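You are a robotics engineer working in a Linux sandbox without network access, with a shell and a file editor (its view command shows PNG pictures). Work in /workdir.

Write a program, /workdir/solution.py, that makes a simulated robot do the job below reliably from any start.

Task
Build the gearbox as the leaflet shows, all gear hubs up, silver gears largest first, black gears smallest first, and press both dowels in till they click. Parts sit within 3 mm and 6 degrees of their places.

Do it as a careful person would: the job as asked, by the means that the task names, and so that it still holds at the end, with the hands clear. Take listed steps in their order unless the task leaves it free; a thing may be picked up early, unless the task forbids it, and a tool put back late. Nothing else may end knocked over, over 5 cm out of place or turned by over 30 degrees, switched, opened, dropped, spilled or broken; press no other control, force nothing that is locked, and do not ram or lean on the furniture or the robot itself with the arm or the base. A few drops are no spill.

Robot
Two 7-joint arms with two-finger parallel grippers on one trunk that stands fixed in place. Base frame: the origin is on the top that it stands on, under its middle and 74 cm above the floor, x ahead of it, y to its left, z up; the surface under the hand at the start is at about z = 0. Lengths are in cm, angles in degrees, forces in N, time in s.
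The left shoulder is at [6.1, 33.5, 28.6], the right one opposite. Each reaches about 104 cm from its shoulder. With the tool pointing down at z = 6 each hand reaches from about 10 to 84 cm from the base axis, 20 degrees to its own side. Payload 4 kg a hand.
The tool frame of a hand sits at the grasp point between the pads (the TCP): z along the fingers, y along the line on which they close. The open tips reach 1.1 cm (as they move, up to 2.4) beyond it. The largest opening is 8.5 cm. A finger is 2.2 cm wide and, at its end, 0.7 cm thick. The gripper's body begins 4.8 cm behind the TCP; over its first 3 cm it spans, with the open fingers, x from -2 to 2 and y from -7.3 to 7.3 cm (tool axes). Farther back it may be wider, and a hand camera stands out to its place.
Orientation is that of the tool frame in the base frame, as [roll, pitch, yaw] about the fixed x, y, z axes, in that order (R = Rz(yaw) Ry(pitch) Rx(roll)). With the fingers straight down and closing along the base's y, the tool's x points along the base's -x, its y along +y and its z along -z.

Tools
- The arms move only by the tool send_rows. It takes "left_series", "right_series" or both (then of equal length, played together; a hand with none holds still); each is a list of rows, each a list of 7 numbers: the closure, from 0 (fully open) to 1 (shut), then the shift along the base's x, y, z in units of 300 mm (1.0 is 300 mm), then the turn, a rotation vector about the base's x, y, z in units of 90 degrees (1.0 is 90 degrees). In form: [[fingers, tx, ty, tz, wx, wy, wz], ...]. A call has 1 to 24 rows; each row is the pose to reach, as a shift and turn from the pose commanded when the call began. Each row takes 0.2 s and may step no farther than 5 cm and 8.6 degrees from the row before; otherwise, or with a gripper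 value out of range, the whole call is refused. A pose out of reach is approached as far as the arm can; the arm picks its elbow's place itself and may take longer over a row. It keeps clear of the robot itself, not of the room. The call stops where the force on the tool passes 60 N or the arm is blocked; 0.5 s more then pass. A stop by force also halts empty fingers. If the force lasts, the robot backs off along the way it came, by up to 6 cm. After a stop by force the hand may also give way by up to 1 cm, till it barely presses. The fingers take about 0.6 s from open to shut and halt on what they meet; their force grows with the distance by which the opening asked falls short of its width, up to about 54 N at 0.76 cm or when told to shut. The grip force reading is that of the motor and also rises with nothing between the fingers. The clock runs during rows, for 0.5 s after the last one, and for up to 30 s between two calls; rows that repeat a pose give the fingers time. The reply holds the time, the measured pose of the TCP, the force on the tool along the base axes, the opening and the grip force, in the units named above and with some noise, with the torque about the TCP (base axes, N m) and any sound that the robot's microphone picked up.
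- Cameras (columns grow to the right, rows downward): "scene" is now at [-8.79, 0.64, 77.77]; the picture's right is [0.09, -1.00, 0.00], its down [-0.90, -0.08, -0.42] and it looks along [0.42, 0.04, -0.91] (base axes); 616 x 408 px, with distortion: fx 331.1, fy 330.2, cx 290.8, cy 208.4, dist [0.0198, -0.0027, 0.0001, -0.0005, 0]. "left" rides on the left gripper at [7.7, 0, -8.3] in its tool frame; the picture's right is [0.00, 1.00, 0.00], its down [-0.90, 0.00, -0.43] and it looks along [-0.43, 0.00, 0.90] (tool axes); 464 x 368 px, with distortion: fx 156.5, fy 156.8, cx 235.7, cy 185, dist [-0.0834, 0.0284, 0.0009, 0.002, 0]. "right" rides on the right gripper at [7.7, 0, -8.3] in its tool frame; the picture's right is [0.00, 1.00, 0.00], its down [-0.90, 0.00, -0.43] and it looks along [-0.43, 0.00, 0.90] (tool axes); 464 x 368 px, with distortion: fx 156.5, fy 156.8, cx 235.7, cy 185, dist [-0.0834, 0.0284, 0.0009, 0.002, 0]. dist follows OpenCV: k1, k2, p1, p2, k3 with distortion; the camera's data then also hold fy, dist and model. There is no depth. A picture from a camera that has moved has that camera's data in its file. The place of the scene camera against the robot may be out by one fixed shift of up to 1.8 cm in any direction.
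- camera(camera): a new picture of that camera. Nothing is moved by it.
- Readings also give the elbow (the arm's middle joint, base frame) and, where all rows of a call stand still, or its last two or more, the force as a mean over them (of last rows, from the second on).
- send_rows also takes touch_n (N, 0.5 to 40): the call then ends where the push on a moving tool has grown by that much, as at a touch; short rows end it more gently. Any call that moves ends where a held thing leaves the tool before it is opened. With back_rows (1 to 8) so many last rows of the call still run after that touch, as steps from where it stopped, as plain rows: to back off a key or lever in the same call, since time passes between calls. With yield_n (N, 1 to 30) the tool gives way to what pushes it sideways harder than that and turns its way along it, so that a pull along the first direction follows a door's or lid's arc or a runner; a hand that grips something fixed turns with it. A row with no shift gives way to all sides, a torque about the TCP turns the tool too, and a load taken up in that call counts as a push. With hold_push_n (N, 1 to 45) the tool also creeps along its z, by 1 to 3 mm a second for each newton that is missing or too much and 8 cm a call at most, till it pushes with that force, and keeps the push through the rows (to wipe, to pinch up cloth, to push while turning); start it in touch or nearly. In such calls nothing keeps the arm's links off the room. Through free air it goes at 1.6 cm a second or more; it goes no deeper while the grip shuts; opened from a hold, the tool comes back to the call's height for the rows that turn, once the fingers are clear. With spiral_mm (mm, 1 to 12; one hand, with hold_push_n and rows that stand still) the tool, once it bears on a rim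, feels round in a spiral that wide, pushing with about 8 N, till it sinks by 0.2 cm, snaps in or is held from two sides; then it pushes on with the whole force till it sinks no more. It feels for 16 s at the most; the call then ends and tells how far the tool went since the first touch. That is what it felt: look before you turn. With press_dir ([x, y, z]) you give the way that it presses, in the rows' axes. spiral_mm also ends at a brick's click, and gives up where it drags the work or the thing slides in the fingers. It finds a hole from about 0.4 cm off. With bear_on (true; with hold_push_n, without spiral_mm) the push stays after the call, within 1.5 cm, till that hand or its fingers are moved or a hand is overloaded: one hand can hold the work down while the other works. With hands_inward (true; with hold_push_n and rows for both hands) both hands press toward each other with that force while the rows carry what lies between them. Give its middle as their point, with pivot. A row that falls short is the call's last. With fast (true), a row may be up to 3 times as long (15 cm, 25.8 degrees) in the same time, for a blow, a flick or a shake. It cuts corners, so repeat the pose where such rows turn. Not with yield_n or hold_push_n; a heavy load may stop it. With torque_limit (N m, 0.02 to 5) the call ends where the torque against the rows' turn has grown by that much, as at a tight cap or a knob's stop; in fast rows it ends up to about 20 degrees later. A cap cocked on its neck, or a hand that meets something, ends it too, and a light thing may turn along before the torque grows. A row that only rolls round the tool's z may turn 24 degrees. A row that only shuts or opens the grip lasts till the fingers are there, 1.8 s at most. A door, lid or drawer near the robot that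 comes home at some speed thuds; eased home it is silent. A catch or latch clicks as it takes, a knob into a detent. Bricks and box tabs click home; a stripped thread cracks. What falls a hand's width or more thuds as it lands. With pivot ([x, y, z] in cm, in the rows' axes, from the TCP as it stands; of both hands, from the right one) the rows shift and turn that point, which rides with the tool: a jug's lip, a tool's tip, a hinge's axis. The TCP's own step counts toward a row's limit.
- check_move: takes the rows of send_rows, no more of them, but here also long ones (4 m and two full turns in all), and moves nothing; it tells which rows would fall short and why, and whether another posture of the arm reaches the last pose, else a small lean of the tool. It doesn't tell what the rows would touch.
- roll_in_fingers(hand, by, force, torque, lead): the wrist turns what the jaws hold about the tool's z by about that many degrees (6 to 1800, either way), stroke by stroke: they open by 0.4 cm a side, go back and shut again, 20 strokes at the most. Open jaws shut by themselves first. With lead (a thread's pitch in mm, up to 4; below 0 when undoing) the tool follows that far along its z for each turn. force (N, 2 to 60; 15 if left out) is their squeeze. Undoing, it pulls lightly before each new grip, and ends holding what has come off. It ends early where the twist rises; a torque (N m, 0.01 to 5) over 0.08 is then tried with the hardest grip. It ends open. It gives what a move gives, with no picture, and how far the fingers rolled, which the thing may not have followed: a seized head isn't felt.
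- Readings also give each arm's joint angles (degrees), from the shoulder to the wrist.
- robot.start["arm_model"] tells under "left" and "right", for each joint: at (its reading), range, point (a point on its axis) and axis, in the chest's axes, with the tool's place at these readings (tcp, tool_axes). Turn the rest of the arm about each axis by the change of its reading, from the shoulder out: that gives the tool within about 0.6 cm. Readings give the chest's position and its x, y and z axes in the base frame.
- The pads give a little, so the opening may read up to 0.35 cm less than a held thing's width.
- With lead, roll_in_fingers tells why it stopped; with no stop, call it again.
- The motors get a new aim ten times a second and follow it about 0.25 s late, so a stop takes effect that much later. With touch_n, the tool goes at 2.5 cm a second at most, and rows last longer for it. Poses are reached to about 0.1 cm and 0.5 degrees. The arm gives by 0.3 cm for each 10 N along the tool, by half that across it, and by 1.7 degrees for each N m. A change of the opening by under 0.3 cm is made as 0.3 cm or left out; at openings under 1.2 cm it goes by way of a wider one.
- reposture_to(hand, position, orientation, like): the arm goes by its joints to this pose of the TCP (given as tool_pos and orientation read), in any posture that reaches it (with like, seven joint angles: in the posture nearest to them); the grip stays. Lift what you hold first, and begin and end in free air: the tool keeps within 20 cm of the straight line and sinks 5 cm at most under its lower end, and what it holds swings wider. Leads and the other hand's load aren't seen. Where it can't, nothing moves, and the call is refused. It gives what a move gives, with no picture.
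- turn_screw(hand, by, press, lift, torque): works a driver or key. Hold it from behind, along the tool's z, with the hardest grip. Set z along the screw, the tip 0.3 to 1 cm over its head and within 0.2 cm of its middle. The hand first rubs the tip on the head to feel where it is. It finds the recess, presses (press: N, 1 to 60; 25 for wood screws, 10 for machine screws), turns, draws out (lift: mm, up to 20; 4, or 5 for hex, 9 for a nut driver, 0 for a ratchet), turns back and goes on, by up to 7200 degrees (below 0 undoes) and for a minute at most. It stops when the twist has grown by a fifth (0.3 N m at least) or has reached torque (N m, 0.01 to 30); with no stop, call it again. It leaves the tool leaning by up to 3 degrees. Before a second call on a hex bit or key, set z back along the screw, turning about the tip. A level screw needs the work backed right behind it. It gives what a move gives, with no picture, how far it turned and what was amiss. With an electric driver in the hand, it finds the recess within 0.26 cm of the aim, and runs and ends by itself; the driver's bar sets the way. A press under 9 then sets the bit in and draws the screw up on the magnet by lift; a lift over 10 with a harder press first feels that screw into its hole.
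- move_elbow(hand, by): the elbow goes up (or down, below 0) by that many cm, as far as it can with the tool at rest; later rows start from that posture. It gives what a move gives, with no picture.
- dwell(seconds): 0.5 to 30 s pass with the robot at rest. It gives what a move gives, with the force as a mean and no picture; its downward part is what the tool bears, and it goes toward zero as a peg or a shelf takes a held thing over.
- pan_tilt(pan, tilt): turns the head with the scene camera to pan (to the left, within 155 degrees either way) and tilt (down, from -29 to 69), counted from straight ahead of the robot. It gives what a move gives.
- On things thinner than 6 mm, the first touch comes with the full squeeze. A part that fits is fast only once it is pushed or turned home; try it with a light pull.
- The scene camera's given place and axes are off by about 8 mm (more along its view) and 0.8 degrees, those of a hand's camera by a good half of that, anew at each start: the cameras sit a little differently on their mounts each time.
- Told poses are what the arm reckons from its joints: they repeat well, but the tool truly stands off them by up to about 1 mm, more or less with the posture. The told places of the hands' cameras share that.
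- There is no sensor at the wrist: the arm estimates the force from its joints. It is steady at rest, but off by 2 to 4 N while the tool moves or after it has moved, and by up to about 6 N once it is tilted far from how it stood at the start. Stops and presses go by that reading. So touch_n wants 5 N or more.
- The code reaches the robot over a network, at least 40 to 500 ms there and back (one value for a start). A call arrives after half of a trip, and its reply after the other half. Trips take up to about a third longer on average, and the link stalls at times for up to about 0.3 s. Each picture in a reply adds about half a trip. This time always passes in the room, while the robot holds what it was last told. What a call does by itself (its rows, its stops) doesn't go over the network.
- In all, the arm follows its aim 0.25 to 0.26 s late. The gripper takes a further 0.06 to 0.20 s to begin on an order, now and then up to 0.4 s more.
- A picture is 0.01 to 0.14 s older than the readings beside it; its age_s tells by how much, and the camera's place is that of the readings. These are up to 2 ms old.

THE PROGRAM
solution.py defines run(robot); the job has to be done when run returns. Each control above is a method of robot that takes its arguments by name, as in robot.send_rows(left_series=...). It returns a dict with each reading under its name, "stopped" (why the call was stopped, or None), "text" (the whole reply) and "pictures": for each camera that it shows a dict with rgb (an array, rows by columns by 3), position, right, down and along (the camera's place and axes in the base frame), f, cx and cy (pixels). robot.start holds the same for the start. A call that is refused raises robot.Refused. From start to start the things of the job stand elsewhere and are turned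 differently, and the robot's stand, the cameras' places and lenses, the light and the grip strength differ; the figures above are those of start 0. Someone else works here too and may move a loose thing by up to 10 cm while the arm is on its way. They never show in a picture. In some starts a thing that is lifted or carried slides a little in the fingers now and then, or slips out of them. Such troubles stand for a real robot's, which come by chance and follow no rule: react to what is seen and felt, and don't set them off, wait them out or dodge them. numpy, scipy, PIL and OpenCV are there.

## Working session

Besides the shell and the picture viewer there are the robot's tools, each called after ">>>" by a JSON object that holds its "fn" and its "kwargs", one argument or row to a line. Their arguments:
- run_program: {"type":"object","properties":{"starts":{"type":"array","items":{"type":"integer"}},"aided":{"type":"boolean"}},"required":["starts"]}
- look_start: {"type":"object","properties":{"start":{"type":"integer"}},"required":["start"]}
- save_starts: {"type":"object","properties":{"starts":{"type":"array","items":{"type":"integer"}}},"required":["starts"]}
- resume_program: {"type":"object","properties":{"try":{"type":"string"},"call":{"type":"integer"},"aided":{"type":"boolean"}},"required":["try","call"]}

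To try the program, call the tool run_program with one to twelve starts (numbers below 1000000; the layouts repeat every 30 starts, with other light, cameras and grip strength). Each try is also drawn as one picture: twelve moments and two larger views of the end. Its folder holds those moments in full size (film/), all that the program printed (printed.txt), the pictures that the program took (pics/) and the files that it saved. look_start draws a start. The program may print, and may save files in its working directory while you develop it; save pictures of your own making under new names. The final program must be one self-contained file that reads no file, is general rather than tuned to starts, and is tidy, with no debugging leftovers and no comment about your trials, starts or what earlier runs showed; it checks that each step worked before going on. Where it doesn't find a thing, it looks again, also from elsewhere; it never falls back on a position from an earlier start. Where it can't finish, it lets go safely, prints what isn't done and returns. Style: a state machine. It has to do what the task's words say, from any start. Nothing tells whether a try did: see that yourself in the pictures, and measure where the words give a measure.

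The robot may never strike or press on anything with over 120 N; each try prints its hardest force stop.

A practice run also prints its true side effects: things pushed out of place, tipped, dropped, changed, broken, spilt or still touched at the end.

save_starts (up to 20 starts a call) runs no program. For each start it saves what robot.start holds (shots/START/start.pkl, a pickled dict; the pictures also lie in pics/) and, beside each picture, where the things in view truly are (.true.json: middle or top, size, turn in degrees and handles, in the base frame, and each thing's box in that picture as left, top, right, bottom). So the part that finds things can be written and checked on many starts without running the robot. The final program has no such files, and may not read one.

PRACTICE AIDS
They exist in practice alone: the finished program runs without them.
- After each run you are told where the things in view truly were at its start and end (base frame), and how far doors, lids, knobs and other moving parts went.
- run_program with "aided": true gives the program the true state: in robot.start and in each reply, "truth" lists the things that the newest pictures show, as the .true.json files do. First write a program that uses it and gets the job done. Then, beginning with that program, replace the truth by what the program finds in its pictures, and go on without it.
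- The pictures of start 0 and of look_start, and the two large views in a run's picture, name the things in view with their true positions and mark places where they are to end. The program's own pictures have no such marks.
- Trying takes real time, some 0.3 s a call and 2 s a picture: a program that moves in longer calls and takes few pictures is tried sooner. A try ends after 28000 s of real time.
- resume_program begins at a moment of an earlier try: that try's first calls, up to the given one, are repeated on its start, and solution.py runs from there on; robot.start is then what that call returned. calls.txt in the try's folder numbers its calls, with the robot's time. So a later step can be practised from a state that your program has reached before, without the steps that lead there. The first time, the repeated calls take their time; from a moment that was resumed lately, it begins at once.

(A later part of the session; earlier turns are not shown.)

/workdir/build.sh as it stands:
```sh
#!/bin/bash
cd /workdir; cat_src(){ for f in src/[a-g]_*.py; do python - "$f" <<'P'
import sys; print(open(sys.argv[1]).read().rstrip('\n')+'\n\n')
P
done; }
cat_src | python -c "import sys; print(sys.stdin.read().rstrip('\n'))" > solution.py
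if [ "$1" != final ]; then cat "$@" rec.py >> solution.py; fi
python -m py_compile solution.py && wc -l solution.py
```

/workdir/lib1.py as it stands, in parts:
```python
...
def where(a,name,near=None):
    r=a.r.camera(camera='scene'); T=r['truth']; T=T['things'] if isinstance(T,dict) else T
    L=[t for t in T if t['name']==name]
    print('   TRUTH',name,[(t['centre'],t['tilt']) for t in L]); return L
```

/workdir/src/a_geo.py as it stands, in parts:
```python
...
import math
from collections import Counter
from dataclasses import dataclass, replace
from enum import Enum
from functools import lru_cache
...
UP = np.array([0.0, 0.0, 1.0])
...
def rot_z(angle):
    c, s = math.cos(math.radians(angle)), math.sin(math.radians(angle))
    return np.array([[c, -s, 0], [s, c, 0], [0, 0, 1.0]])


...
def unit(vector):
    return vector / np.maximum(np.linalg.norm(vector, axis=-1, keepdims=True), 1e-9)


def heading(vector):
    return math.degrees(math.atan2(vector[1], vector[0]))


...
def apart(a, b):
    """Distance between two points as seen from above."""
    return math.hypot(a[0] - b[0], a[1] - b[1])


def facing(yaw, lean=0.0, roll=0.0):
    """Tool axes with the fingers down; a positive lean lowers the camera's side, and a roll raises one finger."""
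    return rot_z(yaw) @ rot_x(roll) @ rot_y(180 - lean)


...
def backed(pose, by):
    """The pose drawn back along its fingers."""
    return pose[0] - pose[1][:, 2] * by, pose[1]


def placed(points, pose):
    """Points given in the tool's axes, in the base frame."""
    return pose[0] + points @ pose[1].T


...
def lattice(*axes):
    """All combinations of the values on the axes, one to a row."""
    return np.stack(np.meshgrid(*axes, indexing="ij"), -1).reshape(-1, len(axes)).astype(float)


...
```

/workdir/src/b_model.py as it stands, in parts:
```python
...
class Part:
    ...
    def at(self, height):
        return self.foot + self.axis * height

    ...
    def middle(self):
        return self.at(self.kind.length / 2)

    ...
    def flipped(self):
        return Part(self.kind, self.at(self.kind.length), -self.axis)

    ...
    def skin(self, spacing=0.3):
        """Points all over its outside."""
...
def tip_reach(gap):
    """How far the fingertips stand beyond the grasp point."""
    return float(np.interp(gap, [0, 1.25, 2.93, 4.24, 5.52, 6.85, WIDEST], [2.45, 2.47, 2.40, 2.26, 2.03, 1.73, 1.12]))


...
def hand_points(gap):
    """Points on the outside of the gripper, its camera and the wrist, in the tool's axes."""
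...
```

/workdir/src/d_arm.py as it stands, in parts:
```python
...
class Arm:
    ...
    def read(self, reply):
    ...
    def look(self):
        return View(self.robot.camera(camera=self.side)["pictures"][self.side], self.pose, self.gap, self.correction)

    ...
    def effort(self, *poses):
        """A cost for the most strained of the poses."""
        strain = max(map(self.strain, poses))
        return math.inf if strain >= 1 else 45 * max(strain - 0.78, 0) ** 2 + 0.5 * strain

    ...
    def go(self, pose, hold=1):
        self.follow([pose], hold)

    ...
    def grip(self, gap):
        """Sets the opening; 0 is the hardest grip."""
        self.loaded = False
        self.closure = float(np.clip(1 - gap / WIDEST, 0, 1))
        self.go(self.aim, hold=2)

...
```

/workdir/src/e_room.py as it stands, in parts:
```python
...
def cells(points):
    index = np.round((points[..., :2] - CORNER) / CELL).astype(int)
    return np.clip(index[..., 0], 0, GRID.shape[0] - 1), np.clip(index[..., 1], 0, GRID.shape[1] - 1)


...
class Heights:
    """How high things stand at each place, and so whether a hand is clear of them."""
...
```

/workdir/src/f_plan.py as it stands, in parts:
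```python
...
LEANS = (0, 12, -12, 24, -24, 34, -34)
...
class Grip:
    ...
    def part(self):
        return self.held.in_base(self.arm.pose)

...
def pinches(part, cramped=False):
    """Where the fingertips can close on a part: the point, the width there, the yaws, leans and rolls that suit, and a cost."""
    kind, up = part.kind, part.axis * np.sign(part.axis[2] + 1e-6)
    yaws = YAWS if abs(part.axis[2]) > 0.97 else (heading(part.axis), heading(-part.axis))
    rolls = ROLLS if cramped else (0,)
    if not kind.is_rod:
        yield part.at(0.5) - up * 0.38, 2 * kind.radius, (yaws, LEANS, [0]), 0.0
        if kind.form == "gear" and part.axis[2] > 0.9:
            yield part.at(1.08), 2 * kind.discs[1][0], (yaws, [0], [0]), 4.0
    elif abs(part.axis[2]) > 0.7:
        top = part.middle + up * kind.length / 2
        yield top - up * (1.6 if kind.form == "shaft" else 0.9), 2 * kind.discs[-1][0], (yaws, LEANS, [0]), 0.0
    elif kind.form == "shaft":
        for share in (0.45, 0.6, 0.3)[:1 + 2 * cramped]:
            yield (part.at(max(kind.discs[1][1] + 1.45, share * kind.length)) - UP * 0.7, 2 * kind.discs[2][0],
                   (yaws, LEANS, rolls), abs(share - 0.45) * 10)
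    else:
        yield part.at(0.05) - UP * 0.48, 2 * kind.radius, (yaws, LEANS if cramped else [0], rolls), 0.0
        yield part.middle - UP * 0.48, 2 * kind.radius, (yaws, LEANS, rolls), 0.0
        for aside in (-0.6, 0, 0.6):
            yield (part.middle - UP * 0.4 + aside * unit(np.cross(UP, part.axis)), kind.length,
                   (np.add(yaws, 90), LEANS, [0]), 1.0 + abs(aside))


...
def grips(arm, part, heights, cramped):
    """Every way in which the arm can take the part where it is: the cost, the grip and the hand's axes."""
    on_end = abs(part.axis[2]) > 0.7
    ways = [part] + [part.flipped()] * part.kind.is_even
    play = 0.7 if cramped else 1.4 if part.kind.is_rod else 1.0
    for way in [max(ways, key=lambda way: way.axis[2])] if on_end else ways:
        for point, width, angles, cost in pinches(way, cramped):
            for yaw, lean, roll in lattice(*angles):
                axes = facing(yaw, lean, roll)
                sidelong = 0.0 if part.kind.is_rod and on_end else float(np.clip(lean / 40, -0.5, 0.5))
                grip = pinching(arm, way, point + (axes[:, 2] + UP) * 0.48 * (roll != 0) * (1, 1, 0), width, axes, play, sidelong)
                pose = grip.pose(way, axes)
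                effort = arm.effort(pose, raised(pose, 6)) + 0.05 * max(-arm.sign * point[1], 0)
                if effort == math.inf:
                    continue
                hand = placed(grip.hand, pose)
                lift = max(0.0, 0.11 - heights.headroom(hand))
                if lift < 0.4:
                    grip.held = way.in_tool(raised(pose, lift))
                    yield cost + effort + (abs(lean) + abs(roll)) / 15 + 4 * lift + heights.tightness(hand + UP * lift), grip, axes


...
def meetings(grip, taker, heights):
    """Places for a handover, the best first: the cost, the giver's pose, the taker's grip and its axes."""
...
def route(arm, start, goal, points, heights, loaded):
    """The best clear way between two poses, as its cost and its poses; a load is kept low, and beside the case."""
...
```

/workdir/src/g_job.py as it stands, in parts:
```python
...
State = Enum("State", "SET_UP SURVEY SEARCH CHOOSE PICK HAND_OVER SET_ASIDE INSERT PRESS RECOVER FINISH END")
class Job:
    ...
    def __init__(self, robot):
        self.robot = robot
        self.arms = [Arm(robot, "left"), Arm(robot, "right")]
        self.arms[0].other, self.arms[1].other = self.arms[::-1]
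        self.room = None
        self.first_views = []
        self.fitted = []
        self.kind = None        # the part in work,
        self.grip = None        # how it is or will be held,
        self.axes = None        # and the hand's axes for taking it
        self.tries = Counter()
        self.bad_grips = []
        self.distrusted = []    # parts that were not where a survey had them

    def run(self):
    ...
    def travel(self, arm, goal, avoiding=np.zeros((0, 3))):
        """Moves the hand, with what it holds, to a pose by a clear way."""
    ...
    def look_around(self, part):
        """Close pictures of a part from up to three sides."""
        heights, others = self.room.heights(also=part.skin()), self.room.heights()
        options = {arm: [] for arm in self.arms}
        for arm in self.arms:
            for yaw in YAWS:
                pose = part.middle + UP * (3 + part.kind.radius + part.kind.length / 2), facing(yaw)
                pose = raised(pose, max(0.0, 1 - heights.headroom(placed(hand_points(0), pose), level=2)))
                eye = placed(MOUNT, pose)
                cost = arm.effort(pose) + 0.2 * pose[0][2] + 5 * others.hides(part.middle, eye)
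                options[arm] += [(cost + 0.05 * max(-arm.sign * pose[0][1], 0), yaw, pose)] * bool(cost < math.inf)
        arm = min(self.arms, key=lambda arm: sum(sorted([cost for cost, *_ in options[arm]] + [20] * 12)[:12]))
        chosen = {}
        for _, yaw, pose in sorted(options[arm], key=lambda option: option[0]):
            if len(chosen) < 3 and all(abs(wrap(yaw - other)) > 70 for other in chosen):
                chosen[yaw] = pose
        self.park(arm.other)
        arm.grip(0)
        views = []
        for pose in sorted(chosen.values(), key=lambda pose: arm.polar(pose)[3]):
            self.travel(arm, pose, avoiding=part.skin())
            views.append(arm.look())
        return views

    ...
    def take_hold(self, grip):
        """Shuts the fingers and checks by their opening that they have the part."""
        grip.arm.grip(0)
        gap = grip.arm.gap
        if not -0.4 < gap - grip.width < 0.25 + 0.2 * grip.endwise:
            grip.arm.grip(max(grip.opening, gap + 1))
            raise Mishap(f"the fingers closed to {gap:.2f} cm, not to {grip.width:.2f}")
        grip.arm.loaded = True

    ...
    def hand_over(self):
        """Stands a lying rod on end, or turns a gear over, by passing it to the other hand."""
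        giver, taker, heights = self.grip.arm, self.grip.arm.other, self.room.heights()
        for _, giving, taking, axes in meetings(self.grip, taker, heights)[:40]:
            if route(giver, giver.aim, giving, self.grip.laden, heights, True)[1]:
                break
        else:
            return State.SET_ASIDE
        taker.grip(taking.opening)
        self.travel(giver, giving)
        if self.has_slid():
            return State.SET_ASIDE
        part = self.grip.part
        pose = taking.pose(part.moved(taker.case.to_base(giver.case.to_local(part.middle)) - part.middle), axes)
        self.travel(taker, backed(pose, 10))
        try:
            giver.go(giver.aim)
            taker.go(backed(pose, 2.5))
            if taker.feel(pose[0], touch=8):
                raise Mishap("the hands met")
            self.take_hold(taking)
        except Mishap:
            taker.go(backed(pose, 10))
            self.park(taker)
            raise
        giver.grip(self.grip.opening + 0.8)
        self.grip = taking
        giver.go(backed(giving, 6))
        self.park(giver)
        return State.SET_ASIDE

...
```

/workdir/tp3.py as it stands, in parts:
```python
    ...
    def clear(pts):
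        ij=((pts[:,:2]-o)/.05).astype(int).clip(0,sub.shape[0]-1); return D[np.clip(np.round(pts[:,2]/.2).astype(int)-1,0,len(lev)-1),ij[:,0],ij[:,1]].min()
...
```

```bash
cd /workdir; python - <<'E'
s=open('tp3.py').read()
a=s.index("    out=[]")
s=s[:a]+'''    out=[]; hh=Heights(H)
    for way in (p,p.flipped()):
      for mode,offs in (('s',(0.05,-0.45)),('e',(0,.4,.75,-.4,-.75))):
       for off in offs:
        for dl,lean,roll in lattice((0,12,-12,24,-24),(0,6,-6,12,-12,18,-18,24,-24),(0,10,-10,20,-20,30,-30) if mode=='s' else (0,6,-6)):
            axes=facing(heading(way.axis)+dl+90*(mode=='e'),lean,roll); w=1.2 if mode=='s' else 2.4
            if mode=='e': pos=way.middle-axes@(off,0,tip_reach(w)-0.2)
            else: pos=way.at(off)-axes[:,2]*(tip_reach(w)-0.2)
            loc=(skin-pos)@axes; inside=loc[np.abs(loc[:,0])<1.25]
            pos=pos+axes[:,1]*(inside[:,1].max()+inside[:,1].min())/2; g=round(np.ptp(inside[:,1])+0.5,1)
            if min(a.effort((pos,axes)) for a in J.arms)==math.inf: continue
            pts=placed(hand_points(g),(pos,axes)); tips=pts[pts[:,2]<p.middle[2]]; under=H[cells(tips)]
            ok=(tips[:,2]-np.where(under<1,under,0)).min() if len(tips) else 1
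            if ok>0.05: out.append((clear(pts+UP*.15),mode,abs(off),dl,lean,roll,g,ok))
    out.sort(key=lambda o:-o[0]); print(d)
    for m,off in(('s',.05),('s',.45),('e',0),('e',.4),('e',.75)):
        b=[o_ for o_ in out if o_[1:3]==(m,off)]
        if b: print('   %.2f %s %.2f d %.0f lean %.0f roll %.0f g %.1f gnd %.2f'%b[0])
'''
open('tp3.py','w').write(s)
E
python tp3.py
```

```text
027_start96
   1.02 s 0.05 d 24 lean 12 roll 10 g 2.3 gnd 1.22
   1.45 s 0.45 d 24 lean 18 roll 10 g 2.2 gnd 1.20
   -0.40 e 0.00 d -12 lean -6 roll -6 g 3.2 gnd 0.40
   -0.15 e 0.40 d -24 lean 0 roll 0 g 3.2 gnd 0.75
   0.25 e 0.75 d -24 lean 0 roll 0 g 3.2 gnd 0.75
027_start113
   -0.10 s 0.05 d -24 lean 6 roll -10 g 2.2 gnd 0.06
   -0.21 s 0.45 d 0 lean 0 roll -10 g 1.7 gnd 0.12
   -0.16 e 0.00 d 24 lean 18 roll 0 g 3.2 gnd 0.09
   0.15 e 0.40 d 12 lean 6 roll 0 g 3.1 gnd 0.25
   0.42 e 0.75 d 24 lean 12 roll -6 g 3.2 gnd 0.10
027_start118
   0.05 s 0.05 d -12 lean 18 roll -30 g 1.9 gnd 0.10
   0.38 s 0.45 d -24 lean 24 roll -20 g 2.1 gnd 0.12
   -0.22 e 0.00 d 24 lean 24 roll -6 g 3.2 gnd 0.16
   0.05 e 0.40 d 24 lean 6 roll 0 g 3.2 gnd 0.26
   0.42 e 0.75 d 24 lean 6 roll 0 g 3.2 gnd 0.29
027_start119
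   0.50 s 0.05 d -24 lean 12 roll -10 g 2.3 gnd 0.34
   0.50 s 0.45 d -12 lean 6 roll -10 g 1.9 gnd 0.15
   0.55 e 0.00 d 24 lean 24 roll -6 g 3.2 gnd 0.16
   0.86 e 0.40 d 24 lean 12 roll -6 g 3.2 gnd 0.22
   1.01 e 0.75 d 24 lean 12 roll -6 g 3.2 gnd 0.21
021_start64
   -0.70 s 0.05 d -24 lean 18 roll 0 g 2.3 gnd 0.11
   -0.40 s 0.45 d -24 lean 18 roll 0 g 2.1 gnd 0.10
   -0.30 e 0.00 d 24 lean 12 roll 0 g 3.2 gnd 0.23
   0.05 e 0.40 d 24 lean 0 roll 0 g 3.2 gnd 0.45
   0.40 e 0.75 d 24 lean 0 roll 0 g 3.2 gnd 0.45
021_start70
   -0.30 s 0.05 d 24 lean 0 roll 10 g 2.3 gnd 0.07
   0.15 s 0.45 d 24 lean 0 roll 10 g 2.0 gnd 0.07
   0.15 e 0.00 d -24 lean 0 roll 0 g 3.2 gnd 0.45
   0.28 e 0.40 d -24 lean 0 roll 0 g 3.2 gnd 0.45
   0.60 e 0.75 d -24 lean 0 roll 0 g 3.2 gnd 0.45
```

```bash
cd /workdir; python - <<'E'
import re
def sub(f,a,b):
    s=open(f).read(); assert s.count(a)==1,(f,a,s.count(a)); open(f,'w').write(s.replace(a,b))
sub('src/f_plan.py','''        for aside in (-0.6, 0, 0.6):
            yield (part.middle - UP * 0.4 + aside * unit(np.cross(UP, part.axis)), kind.length,
                   (np.add(yaws, 90), LEANS, [0]), 1.0 + abs(aside))
''','''        for aside, skew in lattice((0, 0.4, -0.4, 0.75, -0.75), (0, 12, -12, 24, -24)) if cramped else [(0, 0)]:
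            across = rot_z(yaws[0] + 90 + skew)[:, 0]
            yield (part.middle - UP * 0.45 + aside * across, float(np.ptp(part.skin(0.2) @ np.cross(UP, across))),
                   ([heading(across)], (0, 6, -6), [0]), 1.0 + 3 * abs(aside) + abs(skew) / 20)
''')
sub('src/f_plan.py',"play = 0.7 if cramped","play = 0.6 if cramped")
sub('src/g_job.py',"if not -0.4 < gap - grip.width < 0.25 + 0.2 * grip.endwise:","if abs(gap + 0.08 - grip.width) > 0.33 + 0.3 * grip.endwise:")
sub('src/g_job.py','''            self.travel(arm, pose, avoiding=part.skin())
            views.append(arm.look())
''','''            with suppress(Mishap):
                self.travel(arm, pose, avoiding=part.skin())
                views.append(arm.look())
''')
sub('src/a_geo.py',"from collections import Counter\n","from collections import Counter\nfrom contextlib import suppress\n")
sub('src/g_job.py','''        for _, giving, taking, axes in meetings(self.grip, taker, heights)[:40]:
            if route(giver, giver.aim, giving, self.grip.laden, heights, True)[1]:
                break
        else:
            return State.SET_ASIDE
''','''        untried = [meeting for meeting in meetings(self.grip, taker, heights)
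                   if all(apart(meeting[1][0], failed) > 6 for failed in self.bad_meetings)]
        for _, giving, taking, axes in untried[:40]:
            if route(giver, giver.aim, giving, self.grip.laden, heights, True)[1]:
                break
        else:
            return State.SET_ASIDE
''')
sub('src/g_job.py','''        self.travel(taker, backed(pose, 10))
        try:
            giver.go(giver.aim)
''','''        self.bad_meetings.append(giving[0])
        self.travel(taker, backed(pose, 10))
        try:
            giver.go(giver.aim)
''')
sub('src/g_job.py','''        giver.grip(self.grip.opening + 0.8)
''','''        self.bad_meetings.pop()
        giver.grip(self.grip.opening + 0.8)
''')
sub('src/g_job.py','''        self.bad_grips = []
''','''        self.bad_grips = []
        self.bad_meetings = []
''')
E
python tp.py
```

```text
027_start96 [ 28.87 -11.92   1.75]
   cramped left w 1.2 yaw 5 lean 0 roll 10 held [-1.13 -0.08  2.43] tight 2.4 (6.0, <State.HAND_OVER: 6>) 0s
027_start113 [29.81 -6.2   1.42]
   cramped left w 2.59619611787398 yaw 109 lean 6 roll 0 held [-0.61 -0.    2.37] tight 3.9 (25.0, <State.SET_ASIDE: 7>) 0s
027_start118 [ 33.   -22.25   1.42]
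   cramped left w 2.6789260055307906 yaw 111 lean 6 roll 0 held [-0.61 -0.    2.37] tight 2.9 (25.0, <State.SET_ASIDE: 7>) 0s
027_start119 [ 34.83 -11.85   1.42]
   cramped left w 2.6789260067994576 yaw 118 lean 6 roll 0 held [-0.63 -0.    2.21] tight 1.6 (25.0, <State.SET_ASIDE: 7>) 0s
021_start64 [ 45.04 -33.02   0.6 ]
   cramped right w 2.6789260156161347 yaw -175 lean 0 roll 0 held [-0.75  0.    1.96] tight 3.1 (25.0, <State.SET_ASIDE: 7>) 0s
021_start70 [42.25 -4.86  0.6 ]
   cramped right w 2.6789260121327843 yaw -84 lean 0 roll 0 held [-0.75  0.    1.96] tight 1.0 (25.0, <State.SET_ASIDE: 7>) 0s
```

```bash
cd /workdir; ./build.sh
```

```text
1780 solution.py
```

>>> {"fn": "run_program", "kwargs": {
  "starts": [124,143,148],
  "aided": true
}}

```text
start 124: the program ran to its end; ended at 1028 s after 495 calls; force stops 0; side effects: none; picture: runs/029_start124/film.png
truly, at the start (base frame, cm): black mainshaft middle [41.2, -33.1, 6.7], turned -85.0 degrees; silver layshaft middle [41.7, -38.0, 6.0], turned -85.0 degrees; short kick spindle middle [52.0, -34.4, 3.8], turned 133.0 degrees; largest silver gear middle [17.7, 24.2, 0.8], turned -90.0 degrees; large silver gear middle [21.2, 16.0, 0.8], turned -31.0 degrees; medium silver gear middle [40.9, 19.4, 0.8], turned 88.0 degrees; small silver gear middle [47.0, 18.8, 0.8], turned 37.0 degrees; small black gear middle [16.7, 7.1, 0.8], turned 125.0 degrees; medium black gear middle [17.9, -3.5, 0.8], turned -42.0 degrees; large black gear middle [56.8, 33.5, 0.8], turned -155.0 degrees; kick pinion middle [28.8, -27.5, 0.8], turned -104.0 degrees; kick ratchet middle [45.3, -13.8, 0.5], turned 89.0 degrees; sealed bearing middle [46.6, -18.3, 0.5], turned -91.0 degrees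; sealed bearing middle [16.3, -10.9, 0.5], turned -86.0 degrees; hollow dowel middle [44.9, -33.0, 0.6], turned -12.0 degrees; hollow dowel middle [21.2, -34.3, 0.6], turned 11.0 degrees
truly, at the end (base frame, cm): black mainshaft middle [33.5, -8.6, 8.3], turned -10.0 degrees; silver layshaft middle [33.5, -12.8, 7.6], turned -118.0 degrees; short kick spindle middle [31.9, -17.3, 6.1], turned 117.0 degrees; largest silver gear middle [33.5, -12.8, 5.3], turned -121.0 degrees; large silver gear middle [33.5, -12.8, 6.9], turned 89.0 degrees; medium silver gear middle [33.5, -12.8, 8.5], turned 12.0 degrees; small silver gear middle [33.5, -12.8, 10.1], turned -38.0 degrees; small black gear middle [33.5, -8.6, 6.9], turned -144.0 degrees; medium black gear middle [33.5, -8.6, 8.5], turned 32.0 degrees; large black gear middle [33.5, -8.6, 10.1], turned 130.0 degrees; kick pinion middle [31.9, -17.2, 5.3], turned 162.0 degrees; kick ratchet middle [31.9, -17.3, 6.6], turned 74.0 degrees; sealed bearing middle [33.5, -8.6, 11.4], turned -1.0 degrees; sealed bearing middle [33.5, -12.8, 11.4], turned -72.0 degrees; hollow dowel middle [36.3, -18.1, 6.5], turned -108.0 degrees; hollow dowel middle [28.4, -4.9, 6.4], turned -63.0 degrees
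confirm short kick spindle [ 0.07 -0.05  0.  ] 0.51 0.00 0.00
confirm silver layshaft [-0.05  0.05  0.  ] 0.49 0.00 0.00
confirm black mainshaft [0.07 0.02 0.  ] 0.37 0.01 0.00
confirm kick pinion [-0.34  0.22  0.  ] 0.05 3.53 1.00
PICK kick pinion: it is not where it was seen
verify kick pinion [ 19.32 -29.57   0.8 ] [ 19.32 -29.57   0.8 ] [0. 0. 1.] -0.6326343034042252
verify hollow dowel [ 44.93 -33.07   0.54] [ 44.76 -33.06   0.54] [0.36 0.93 0.  ] -0.4522602023813459
confirm kick pinion [ 0.07 -0.19  0.  ] 0.48 0.50 0.00
confirm largest silver gear [ 0.1  -0.07  0.  ] 0.44 0.00 0.00
confirm kick ratchet [-0.07  0.1   0.  ] 0.31 0.00 0.00
confirm small black gear [-0.05 -0.13  0.  ] 0.31 0.00 0.00
confirm large silver gear [-0.13  0.04  0.  ] 0.54 0.00 0.00
confirm medium black gear [0.   0.04 0.  ] 0.27 0.00 0.00
confirm medium silver gear [-0.11 -0.05  0.  ] 0.54 0.00 0.00
confirm large black gear [0.02 0.02 0.  ] 0.37 0.00 0.00
confirm small silver gear [-0.09  0.04  0.  ] 0.56 0.00 0.00
confirm sealed bearing [-0.02 -0.02  0.  ] 0.70 0.00 0.00
confirm sealed bearing [ 0.04 -0.09  0.  ] 0.59 0.00 0.00
confirm hollow dowel [-0.19 -0.33  0.  ] 0.34 0.00 0.00
confirm hollow dowel [0.8  0.14 0.  ] 0.41 0.00 0.00
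confirm hollow dowel [-0.02  0.05  0.  ] 0.43 0.00 0.00
confirm hollow dowel [-0.09 -0.07  0.  ] 0.47 0.00 0.00
confirm hollow dowel [0.05 0.05 0.  ] 0.37 0.00 0.00
confirm hollow dowel [-0.05  0.04  0.  ] 0.44 0.02 0.00
The gearbox is built.
time 1027.8 calls 495 pics 90 cpu 75

start 143: the program ran to its end; ended at 3106 s after 1172 calls; force stops 0; side effects: none; picture: runs/029_start143/film.png
truly, at the start (base frame, cm): black mainshaft middle [31.0, -14.1, 6.7], turned -57.0 degrees; silver layshaft middle [33.8, -18.3, 6.0], turned -57.0 degrees; short kick spindle middle [21.9, -27.1, 3.8], turned -88.0 degrees; largest silver gear middle [12.3, 9.2, 0.8], turned -123.0 degrees; large silver gear middle [38.5, 39.7, 0.8], turned -120.0 degrees; medium silver gear middle [41.7, 7.0, 0.8], turned -16.0 degrees; small silver gear middle [18.2, 54.8, 0.8], turned -20.0 degrees; small black gear middle [49.2, 43.2, 0.8], turned 165.0 degrees; medium black gear middle [21.0, 29.1, 0.8], turned 3.0 degrees; large black gear middle [27.3, 39.6, 0.8], turned -88.0 degrees; kick pinion middle [19.8, -17.2, 0.8], turned 55.0 degrees; kick ratchet middle [43.8, -4.5, 0.5], turned -179.0 degrees; sealed bearing middle [35.1, -36.9, 0.5], turned -147.0 degrees; sealed bearing middle [21.2, -34.4, 0.5], turned -43.0 degrees; hollow dowel middle [29.8, -6.2, 1.4], turned -95.0 degrees; hollow dowel middle [14.2, -26.6, 0.6], turned 53.0 degrees
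truly, at the end (base frame, cm): black mainshaft middle [28.5, 6.4, 8.3], turned 63.0 degrees; silver layshaft middle [28.5, 2.2, 7.6], turned -57.0 degrees; short kick spindle middle [26.9, -2.2, 6.1], turned -118.0 degrees; largest silver gear middle [28.5, 2.2, 5.3], turned -6.0 degrees; large silver gear middle [28.5, 2.2, 6.9], turned 136.0 degrees; medium silver gear middle [28.5, 2.2, 8.5], turned -89.0 degrees; small silver gear middle [28.5, 2.2, 10.1], turned -168.0 degrees; small black gear middle [28.5, 6.4, 6.9], turned 151.0 degrees; medium black gear middle [28.5, 6.4, 8.5], turned -72.0 degrees; large black gear middle [28.5, 6.4, 10.1], turned -178.0 degrees; kick pinion middle [26.9, -2.2, 5.3], turned 161.0 degrees; kick ratchet middle [26.8, -2.2, 6.6], turned 149.0 degrees; sealed bearing middle [28.5, 2.2, 11.4], turned -72.0 degrees; sealed bearing middle [28.5, 6.4, 11.4], turned -118.0 degrees; hollow dowel middle [29.8, -6.2, 1.4], turned -95.0 degrees; hollow dowel middle [14.2, -26.6, 0.6], turned 53.0 degrees
hollow dowel: no finger room at it
verify hollow dowel [ 14.  -26.8   0.6] [ 14.2  -26.67   0.58] [ 0.78 -0.63  0.08] -0.3161086433920367
verify hollow dowel [29.8  -6.17  1.39] [29.68 -6.15  1.46] [ 0.96  0.13 -0.24] -0.4033464705077085
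CHOOSE hollow dowel: no finger room at it
verify hollow dowel [ 14.37 -26.33   0.6 ] [ 14.13 -26.66   0.42] [ 0.77 -0.62  0.14] -0.32887456492944195
verify hollow dowel [29.83 -6.14  1.39] [29.63 -5.96  1.39] [0.98 0.19 0.  ] -0.376361918934433
CHOOSE hollow dowel: no finger room at it
verify hollow dowel [ 14.36 -26.36   0.6 ] [ 14.27 -26.61   0.4 ] [ 0.81 -0.57  0.15] -0.3313952544602481
verify hollow dowel [29.8  -6.12  1.39] [29.65 -5.93  1.39] [0.99 0.16 0.  ] -0.3831670618599111
CHOOSE hollow dowel: no finger room at it
verify hollow dowel [ 14.36 -26.34   0.6 ] [ 14.36 -26.34   0.6 ] [-0.8  0.6  0. ] -0.322325055723389
verify hollow dowel [32.34  4.34  4.74] [32.28  4.13  4.74] [0.99 0.16 0.  ] -0.2631875677154836
CHOOSE hollow dowel: no finger room at it
verify hollow dowel [32.4   4.34  4.76] [32.41  3.87  4.76] [0.96 0.27 0.07] -0.250986407098144
CHOOSE hollow dowel: no finger room at it
verify hollow dowel [ 14.37 -26.31   0.6 ] [ 14.39 -26.45   0.86] [ 0.73 -0.52  0.45] -0.3552220655977726
verify hollow dowel [29.8  -6.1   1.39] [29.62 -5.87  1.39] [0.99 0.15 0.  ] -0.33144246130556493
confirm hollow dowel [0. 0. 0.] 0.00 0.27 0.00
PICK hollow dowel: it is not where it was seen
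verify hollow dowel [29.83 -6.14  1.39] [29.62 -5.98  1.39] [0.98 0.19 0.  ] -0.36632083047655495
verify hollow dowel [32.9   2.57  5.35] [32.9   2.57  5.35] [-0.99  0.14 -0.07] -0.41384661909305687
CHOOSE hollow dowel: no finger room at it
verify hollow dowel [29.83 -6.17  1.39] [29.65 -5.89  1.39] [0.99 0.14 0.  ] -0.361902573656091
verify hollow dowel [32.37  6.98  4.74] [32.34  6.99  4.74] [1. 0. 0.] -0.4401586326294476
CHOOSE hollow dowel: no finger room at it
verify hollow dowel [29.8  -6.15  1.39] [29.68 -5.93  1.39] [0.99 0.16 0.  ] -0.37152580914849587
verify hollow dowel [32.33  7.01  4.74] [32.33  6.97  4.74] [-1.   -0.04  0.  ] -0.42428938192034527
CHOOSE hollow dowel: no finger room at it
verify hollow dowel [29.83 -6.14  1.39] [29.76 -6.01  1.39] [0.98 0.22 0.  ] -0.38321929023379364
verify hollow dowel [32.92  2.56  5.18] [32.92  2.58  5.18] [-0.99  0.11 -0.06] -0.3918241066892039
CHOOSE hollow dowel: no finger room at it
Not fitted: hollow dowel (near boss), hollow dowel (far boss)
time 3106.0 calls 1172 pics 353 cpu 746

start 148: the program ran to its end; ended at 801 s after 332 calls; force stops 0; side effects: none; picture: runs/029_start148/film.png
truly, at the start (base frame, cm): black mainshaft middle [44.4, -32.3, 6.7], turned -107.0 degrees; silver layshaft middle [42.9, -37.1, 6.0], turned -107.0 degrees; short kick spindle middle [18.5, -36.7, 3.8], turned 157.0 degrees; largest silver gear middle [58.9, 19.4, 0.8], turned -70.0 degrees; large silver gear middle [15.3, -3.6, 0.8], turned 19.0 degrees; medium silver gear middle [35.8, 12.2, 0.8], turned -10.0 degrees; small silver gear middle [44.2, 22.2, 0.8], turned 145.0 degrees; small black gear middle [45.6, 7.8, 0.8], turned -70.0 degrees; medium black gear middle [28.6, 15.1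, 0.8], turned -132.0 degrees; large black gear middle [17.5, 28.6, 0.8], turned -171.0 degrees; kick pinion middle [25.1, -27.7, 0.8], turned -31.0 degrees; kick ratchet middle [27.9, -42.7, 0.5], turned 96.0 degrees; sealed bearing middle [16.8, -19.1, 0.5], turned 100.0 degrees; sealed bearing middle [46.8, -4.8, 0.5], turned -56.0 degrees; hollow dowel middle [33.0, -22.2, 1.4], turned -72.0 degrees; hollow dowel middle [51.2, -17.6, 0.6], turned 73.0 degrees
truly, at the end (base frame, cm): black mainshaft middle [33.5, -8.6, 8.3], turned -33.0 degrees; silver layshaft middle [33.5, -12.8, 7.6], turned -47.0 degrees; short kick spindle middle [31.9, -17.3, 6.1], turned 142.0 degrees; largest silver gear middle [58.9, 19.4, 0.8], turned -70.0 degrees; large silver gear middle [15.3, -3.6, 0.8], turned 19.0 degrees; medium silver gear middle [35.8, 12.2, 0.8], turned -10.0 degrees; small silver gear middle [44.2, 22.2, 0.8], turned 145.0 degrees; small black gear middle [45.6, 7.8, 0.8], turned -70.0 degrees; medium black gear middle [28.6, 15.1, 0.8], turned -132.0 degrees; large black gear middle [17.5, 28.6, 0.8], turned -171.0 degrees; kick pinion middle [50.6, -26.2, 0.8], turned 119.0 degrees; kick ratchet middle [27.9, -42.7, 0.5], turned 96.0 degrees; sealed bearing middle [16.8, -19.1, 0.5], turned 100.0 degrees; sealed bearing middle [46.8, -4.7, 0.5], turned -56.0 degrees; hollow dowel middle [33.0, -22.2, 1.4], turned -72.0 degrees; hollow dowel middle [52.6, -17.4, 0.6], turned 52.0 degrees
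verify hollow dowel [ 32.97 -22.19   1.39] [ 32.87 -22.19   1.38] [ 0.97 -0.01 -0.23] -0.4226581840352579
confirm short kick spindle [-0.04 -0.02  0.  ] 0.41 0.11 0.00
confirm silver layshaft [0.03 0.02 0.  ] 0.35 0.04 0.00
confirm black mainshaft [-0.07  0.    0.  ] 0.39 0.00 0.00
confirm kick pinion [-0.25  0.02  0.  ] 0.05 3.65 1.00
PICK kick pinion: it is not where it was seen
verify kick pinion [ 20.99 -20.23   0.8 ] [ 20.99 -20.23   0.8 ] [0. 0. 1.] -0.6301040252049764
verify hollow dowel [ 33.   -22.27   1.39] [ 32.98 -22.34   1.43] [ 1.   -0.08 -0.01] -0.4010093869735945
confirm kick pinion [-0.02  0.02  0.  ] 0.61 0.00 0.00
INSERT kick pinion: it slipped out of the fingers
verify kick pinion [ 49.43 -15.14   0.8 ] [ 49.32 -15.27   1.12] [0.18 0.17 0.97] -0.5654246058118971
verify hollow dowel [ 32.97 -22.36   1.39] [ 32.94 -22.35   1.48] [-1.    0.08  0.02] -0.3983268404273844
confirm kick pinion [ 0.03  0.06 -0.  ] 0.67 0.31 0.00
PICK kick pinion: the fingers closed to 0.00 cm, not to 3.70
verify kick pinion [ 49.66 -15.37   0.8 ] [ 49.55 -15.39   1.19] [0.22 0.1  0.97] -0.5547346770763397
verify hollow dowel [ 32.94 -22.37   1.39] [ 32.91 -22.36   1.39] [-1.   0.1  0. ] -0.4098646991699934
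confirm kick pinion [-0.25  0.05  0.  ] 0.49 0.00 0.00
SET_ASIDE kick pinion: no clear way for the left arm
SET_ASIDE kick pinion: no clear way for the left arm
SET_ASIDE kick pinion: no clear way for the left arm
SET_ASIDE kick pinion: no clear way for the left arm
Not fitted: kick pinion (kick), largest silver gear (lay), kick ratchet (kick), small black gear (main), large silver gear (lay), medium black gear (main), medium silver gear (lay), large black gear (main), small silver gear (lay), sealed bearing (main), sealed bearing (lay), hollow dowel (near boss), hollow dowel (far boss)
time 800.8 calls 332 pics 113 cpu 191
```

```bash
cd /workdir; cat mv.sh; grep -n "snap" runs/029_start124/moves.txt | cut -c1-260; grep -n "kick pinion" runs/029_start148/moves.txt | grep -v "survey\|search" | cut -c1-250 | tail -52
```

```text
#!/bin/bash
# mv.sh dir from to
awk -v a=$2 -v b=$3 '$1>=a && $1<=b' $1/moves.txt | sed -E "s/ send//; s/\[[a-z]+ [a-z ]+\]//; s/ j \[[^]]*\]//; s/'touch_n': /t/; s/, /,/g; s/  +/ /g" | cut -c1-${4:-210}
431:431 895.8 press [hollow dowel] r send  [28.41, -5.0, 10.0] [180, 0, -30] F [-1.0, -2.7, 20.9] gap 0.0  j [65, 26, 18, 120, -13, 36, -68] ['heard: snap']
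493:493 1021.6 press [hollow dowel] r send  [36.27, -18.19, 10.09] [180, 0, -45] F [-3.0, -0.9, 27.1] gap 0.0  j [41, 24, 19, 124, -13, 35, -57] ['heard: snap']
119:119 260.9 pick [kick pinion] r send  [33.35, -8.59, 19.97] [180, 0, 60] F [0.3, -0.1, 0.8] gap 4.67  j [29, 16, -16, 110, 6, 55, 12] 
120:120 264.9 pick.travel [kick pinion] r send  [25.39, -27.61, 5.77] [180, 24, 15] F [-1.1, 1.4, 0.4] gap 4.67  j [14, 33, -2, 129, 1, 42, -2] 
173:173 398.1 pick [kick pinion] r send  [32.94, -22.26, 9.03] [180, 0, 60] F [-0.6, 0.0, 2.9] gap 4.76  j [-4, 25, -34, 132, 28, 30, 9] 
174:174 402.4 pick.travel [kick pinion] r send  [21.36, -20.35, 5.73] [180, 24, -15] F [0.4, 1.0, 0.9] gap 4.76  j [2, 34, -22, 135, -4, 33, -34] 
176:176 403.7 pick [kick pinion] r send  [21.39, -20.36, 5.3] [180, 24, -15] F [-0.4, 1.5, 2.5] gap 4.76  j [2, 35, -22, 135, -4, 32, -34] 
177:177 405.8 pick [kick pinion] r send {'touch_n': 8} [21.36, -20.31, 2.69] [180, 24, -15] F [0.0, 1.0, 1.7] gap 4.76  j [4, 40, -20, 135, -3, 27, -34] 
178:178 407.4 pick.take_hold [kick pinion] r send  [21.38, -20.31, 2.7] [180, 24, -15] F [0.0, 1.3, 2.1] gap 3.69  j [4, 40, -20, 135, -3, 27, -34] 
179:179 411.9 insert.travel [kick pinion] r send  [45.16, -17.65, 15.99] [180, 24, -60] F [-0.5, 0.7, 0.0] gap 2.28 foot 13.32 j [-3, 32, -13, 99, -18, 60, -58] ['heard: thud', 'stopped in row 20 (right hand): the held thing left the tool']
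180:180 413.6 recover [kick pinion] r send  [45.15, -17.64, 15.95] [180, 24, -60] F [-0.4, 0.6, 0.1] gap 4.67  j [-3, 32, -13, 99, -18, 60, -58] 
242:242 571.3 pick [kick pinion] r send  [32.94, -22.31, 9.02] [180, 0, 60] F [0.0, -0.2, 1.3] gap 4.67  j [9, 22, -15, 132, 13, 27, 25] 
243:243 575.4 pick.travel [kick pinion] r send  [49.29, -15.32, 6.27] [180, 0, 44] F [0.6, 0.9, 0.6] gap 4.67  j [15, 40, -10, 100, 10, 41, 12] 
245:245 576.8 pick [kick pinion] r send  [49.33, -15.19, 5.77] [180, 0, 49] F [0.9, 0.2, 1.8] gap 4.67  j [15, 40, -12, 100, 12, 40, 16] 
246:246 578.7 pick [kick pinion] r send {'touch_n': 8} [49.29, -15.22, 3.72] [180, 0, 49] F [-1.0, -0.2, 3.2] gap 4.67  j [15, 43, -11, 101, 12, 37, 16] 
247:247 580.3 pick.take_hold [kick pinion] r send  [49.43, -15.17, 3.97] [180, 0, 49] F [-0.4, 1.1, 6.3] gap 0.0  j [15, 42, -11, 101, 12, 38, 16] 
248:248 582.4 pick.take_hold [kick pinion] r send  [49.44, -15.18, 3.98] [180, 0, 49] F [-0.3, 0.3, 1.0] gap 4.72  j [15, 42, -11, 101, 12, 38, 16] 
308:308 736.7 pick [kick pinion] r send  [32.97, -22.37, 9.0] [180, 0, 60] F [-0.8, 1.6, 1.9] gap 4.64  j [6, 22, -19, 132, 15, 28, 22] 
309:309 741.2 pick.travel [kick pinion] r send  [49.56, -15.36, 6.37] [180, 0, 150] F [-0.6, 0.8, 1.2] gap 4.64  j [-3, 46, -40, 99, 38, 48, 96] 
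311:311 742.5 pick [kick pinion] r send  [49.28, -15.36, 5.82] [180, 0, 150] F [0.7, -0.5, 2.1] gap 4.64  j [-2, 47, -39, 100, 38, 47, 95] 
312:312 744.5 pick [kick pinion] r send {'touch_n': 8} [49.33, -15.34, 3.4] [180, 0, 150] F [0.6, -0.1, 2.8] gap 4.64  j [-1, 49, -37, 101, 40, 44, 94] 
313:313 746.0 pick.take_hold [kick pinion] r send  [49.29, -15.33, 3.43] [180, 0, 150] F [-0.1, 0.0, 3.0] gap 3.69  j [-1, 49, -37, 101, 40, 44, 94] 
314:314 748.1 hand_over [kick pinion] l send  [30.01, 57.95, 32.02] [180, 0, 35] F [-0.4, -0.3, -0.5] gap 4.2  j [-29, 5, 19, 99, -2, 76, 14] 
315:315 749.8 hand_over.travel [kick pinion] r move  [49.26, -15.31, 3.42] [180, 0, 150] F [-0.7, 0.5, 2.3] gap 3.69 foot 1.96 j [9, 44, -20, 101, 22, 38, 109] ['right hand out of reach, approached as far as the arm can: row 1']
316:316 755.3 hand_over.travel [kick pinion] r send  [34.28, -21.46, 17.89] [-180, 50, 19] F [-1.2, 0.7, -0.7] gap 3.69 foot 17.05 j [26, 46, 10, 84, -5, 101, 4] 
317:317 760.5 hand_over.travel [kick pinion] r send  [41.4, -18.19, 14.64] [1, 82, 76] F [2.3, 0.0, -0.3] gap 3.69 foot 14.97 j [-24, 74, 5, 124, -76, 99, 18] 
319:319 766.2 hand_over.travel [kick pinion] l send  [43.17, 21.24, 19.99] [-180, 64, 63] F [0.2, 4.3, -0.9] gap 4.2  j [-12, 47, 5, 92, -44, 96, -27] 
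320:320 769.6 hand_over.travel [kick pinion] l send  [45.26, -3.89, 15.02] [-115, 90, 141] F [1.0, 3.9, -1.2] gap 4.2  j [0, 68, -12, 96, -77, 82, -18] 
321:321 770.7 hand_over [kick pinion] r send  [41.4, -18.18, 14.65] [1, 82, 76] F [2.5, 0.0, -0.3] gap 3.69 foot 14.98 j [-24, 74, 5, 123, -76, 99, 18] 
322:322 771.9 hand_over [kick pinion] l send  [43.29, -11.07, 14.99] [-16, 90, -121] F [0.1, 4.9, -1.7] gap 4.2  j [8, 68, -15, 96, -84, 77, -17] 
323:323 773.9 hand_over [kick pinion] l send {'touch_n': 8} [42.66, -13.5, 14.98] [-13, 90, -118] F [-1.3, 6.0, -1.0] gap 4.2  j [10, 69, -16, 96, -86, 75, -16] 
324:324 775.5 hand_over.take_hold [kick pinion] l send  [42.84, -13.26, 14.93] [23, 90, -82] F [-0.6, 8.4, -2.5] gap 2.28  j [10, 69, -16, 96, -86, 75, -16] 
325:325 777.2 hand_over [kick pinion] r send  [41.4, -18.17, 14.61] [1, 82, 76] F [1.6, -0.6, -1.3] gap 5.55  j [-24, 74, 5, 124, -76, 99, 18] 
326:326 778.4 hand_over [kick pinion] r send  [39.87, -23.92, 13.83] [0, 82, 75] F [2.4, 0.4, -0.9] gap 5.55  j [-34, 74, 6, 120, -67, 98, 15] 
327:327 783.9 hand_over.park.travel [kick pinion] r send  [29.98, -57.97, 32.06] [180, 0, -35] F [-0.1, 1.2, 0.2] gap 5.55  j [-24, 5, 24, 99, -2, 76, 14] 
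328:328 785.1 hand_over.park.travel [kick pinion] r send  [30.01, -57.98, 32.01] [180, 0, -35] F [-0.1, 1.5, 0.7] gap 5.55  j [-24, 5, 24, 99, -2, 76, 14] 
329:329 789.0 finish [kick pinion] l send {'touch_n': 8} [42.63, -13.55, 10.58] [156, 90, 51] F [-0.6, 2.9, -0.9] gap 2.28 foot 10.55 j [10, 74, -16, 94, -86, 75, -13] ['stopped in row 2 (left hand)']
330:330 790.7 finish [kick pinion] l send  [42.61, -13.49, 10.62] [133, 90, 28] F [0.0, 1.4, 0.5] gap 4.16  j [10, 74, -16, 94, -86, 75, -13] ['heard: thud']
331:331 796.2 finish.park.travel [kick pinion] l send  [38.69, 37.6, 20.01] [-180, 36, 51] F [-0.3, -0.5, 0.9] gap 4.16  j [-16, 33, 10, 94, -19, 87, -18] 
332:332 800.8 finish.park.travel [kick pinion] l send  [29.98, 58.0, 32.04] [180, 0, 35] F [2.9, 0.3, 0.6] gap 4.16  j [-32, 5, 17, 99, -2, 76, 14] 
```

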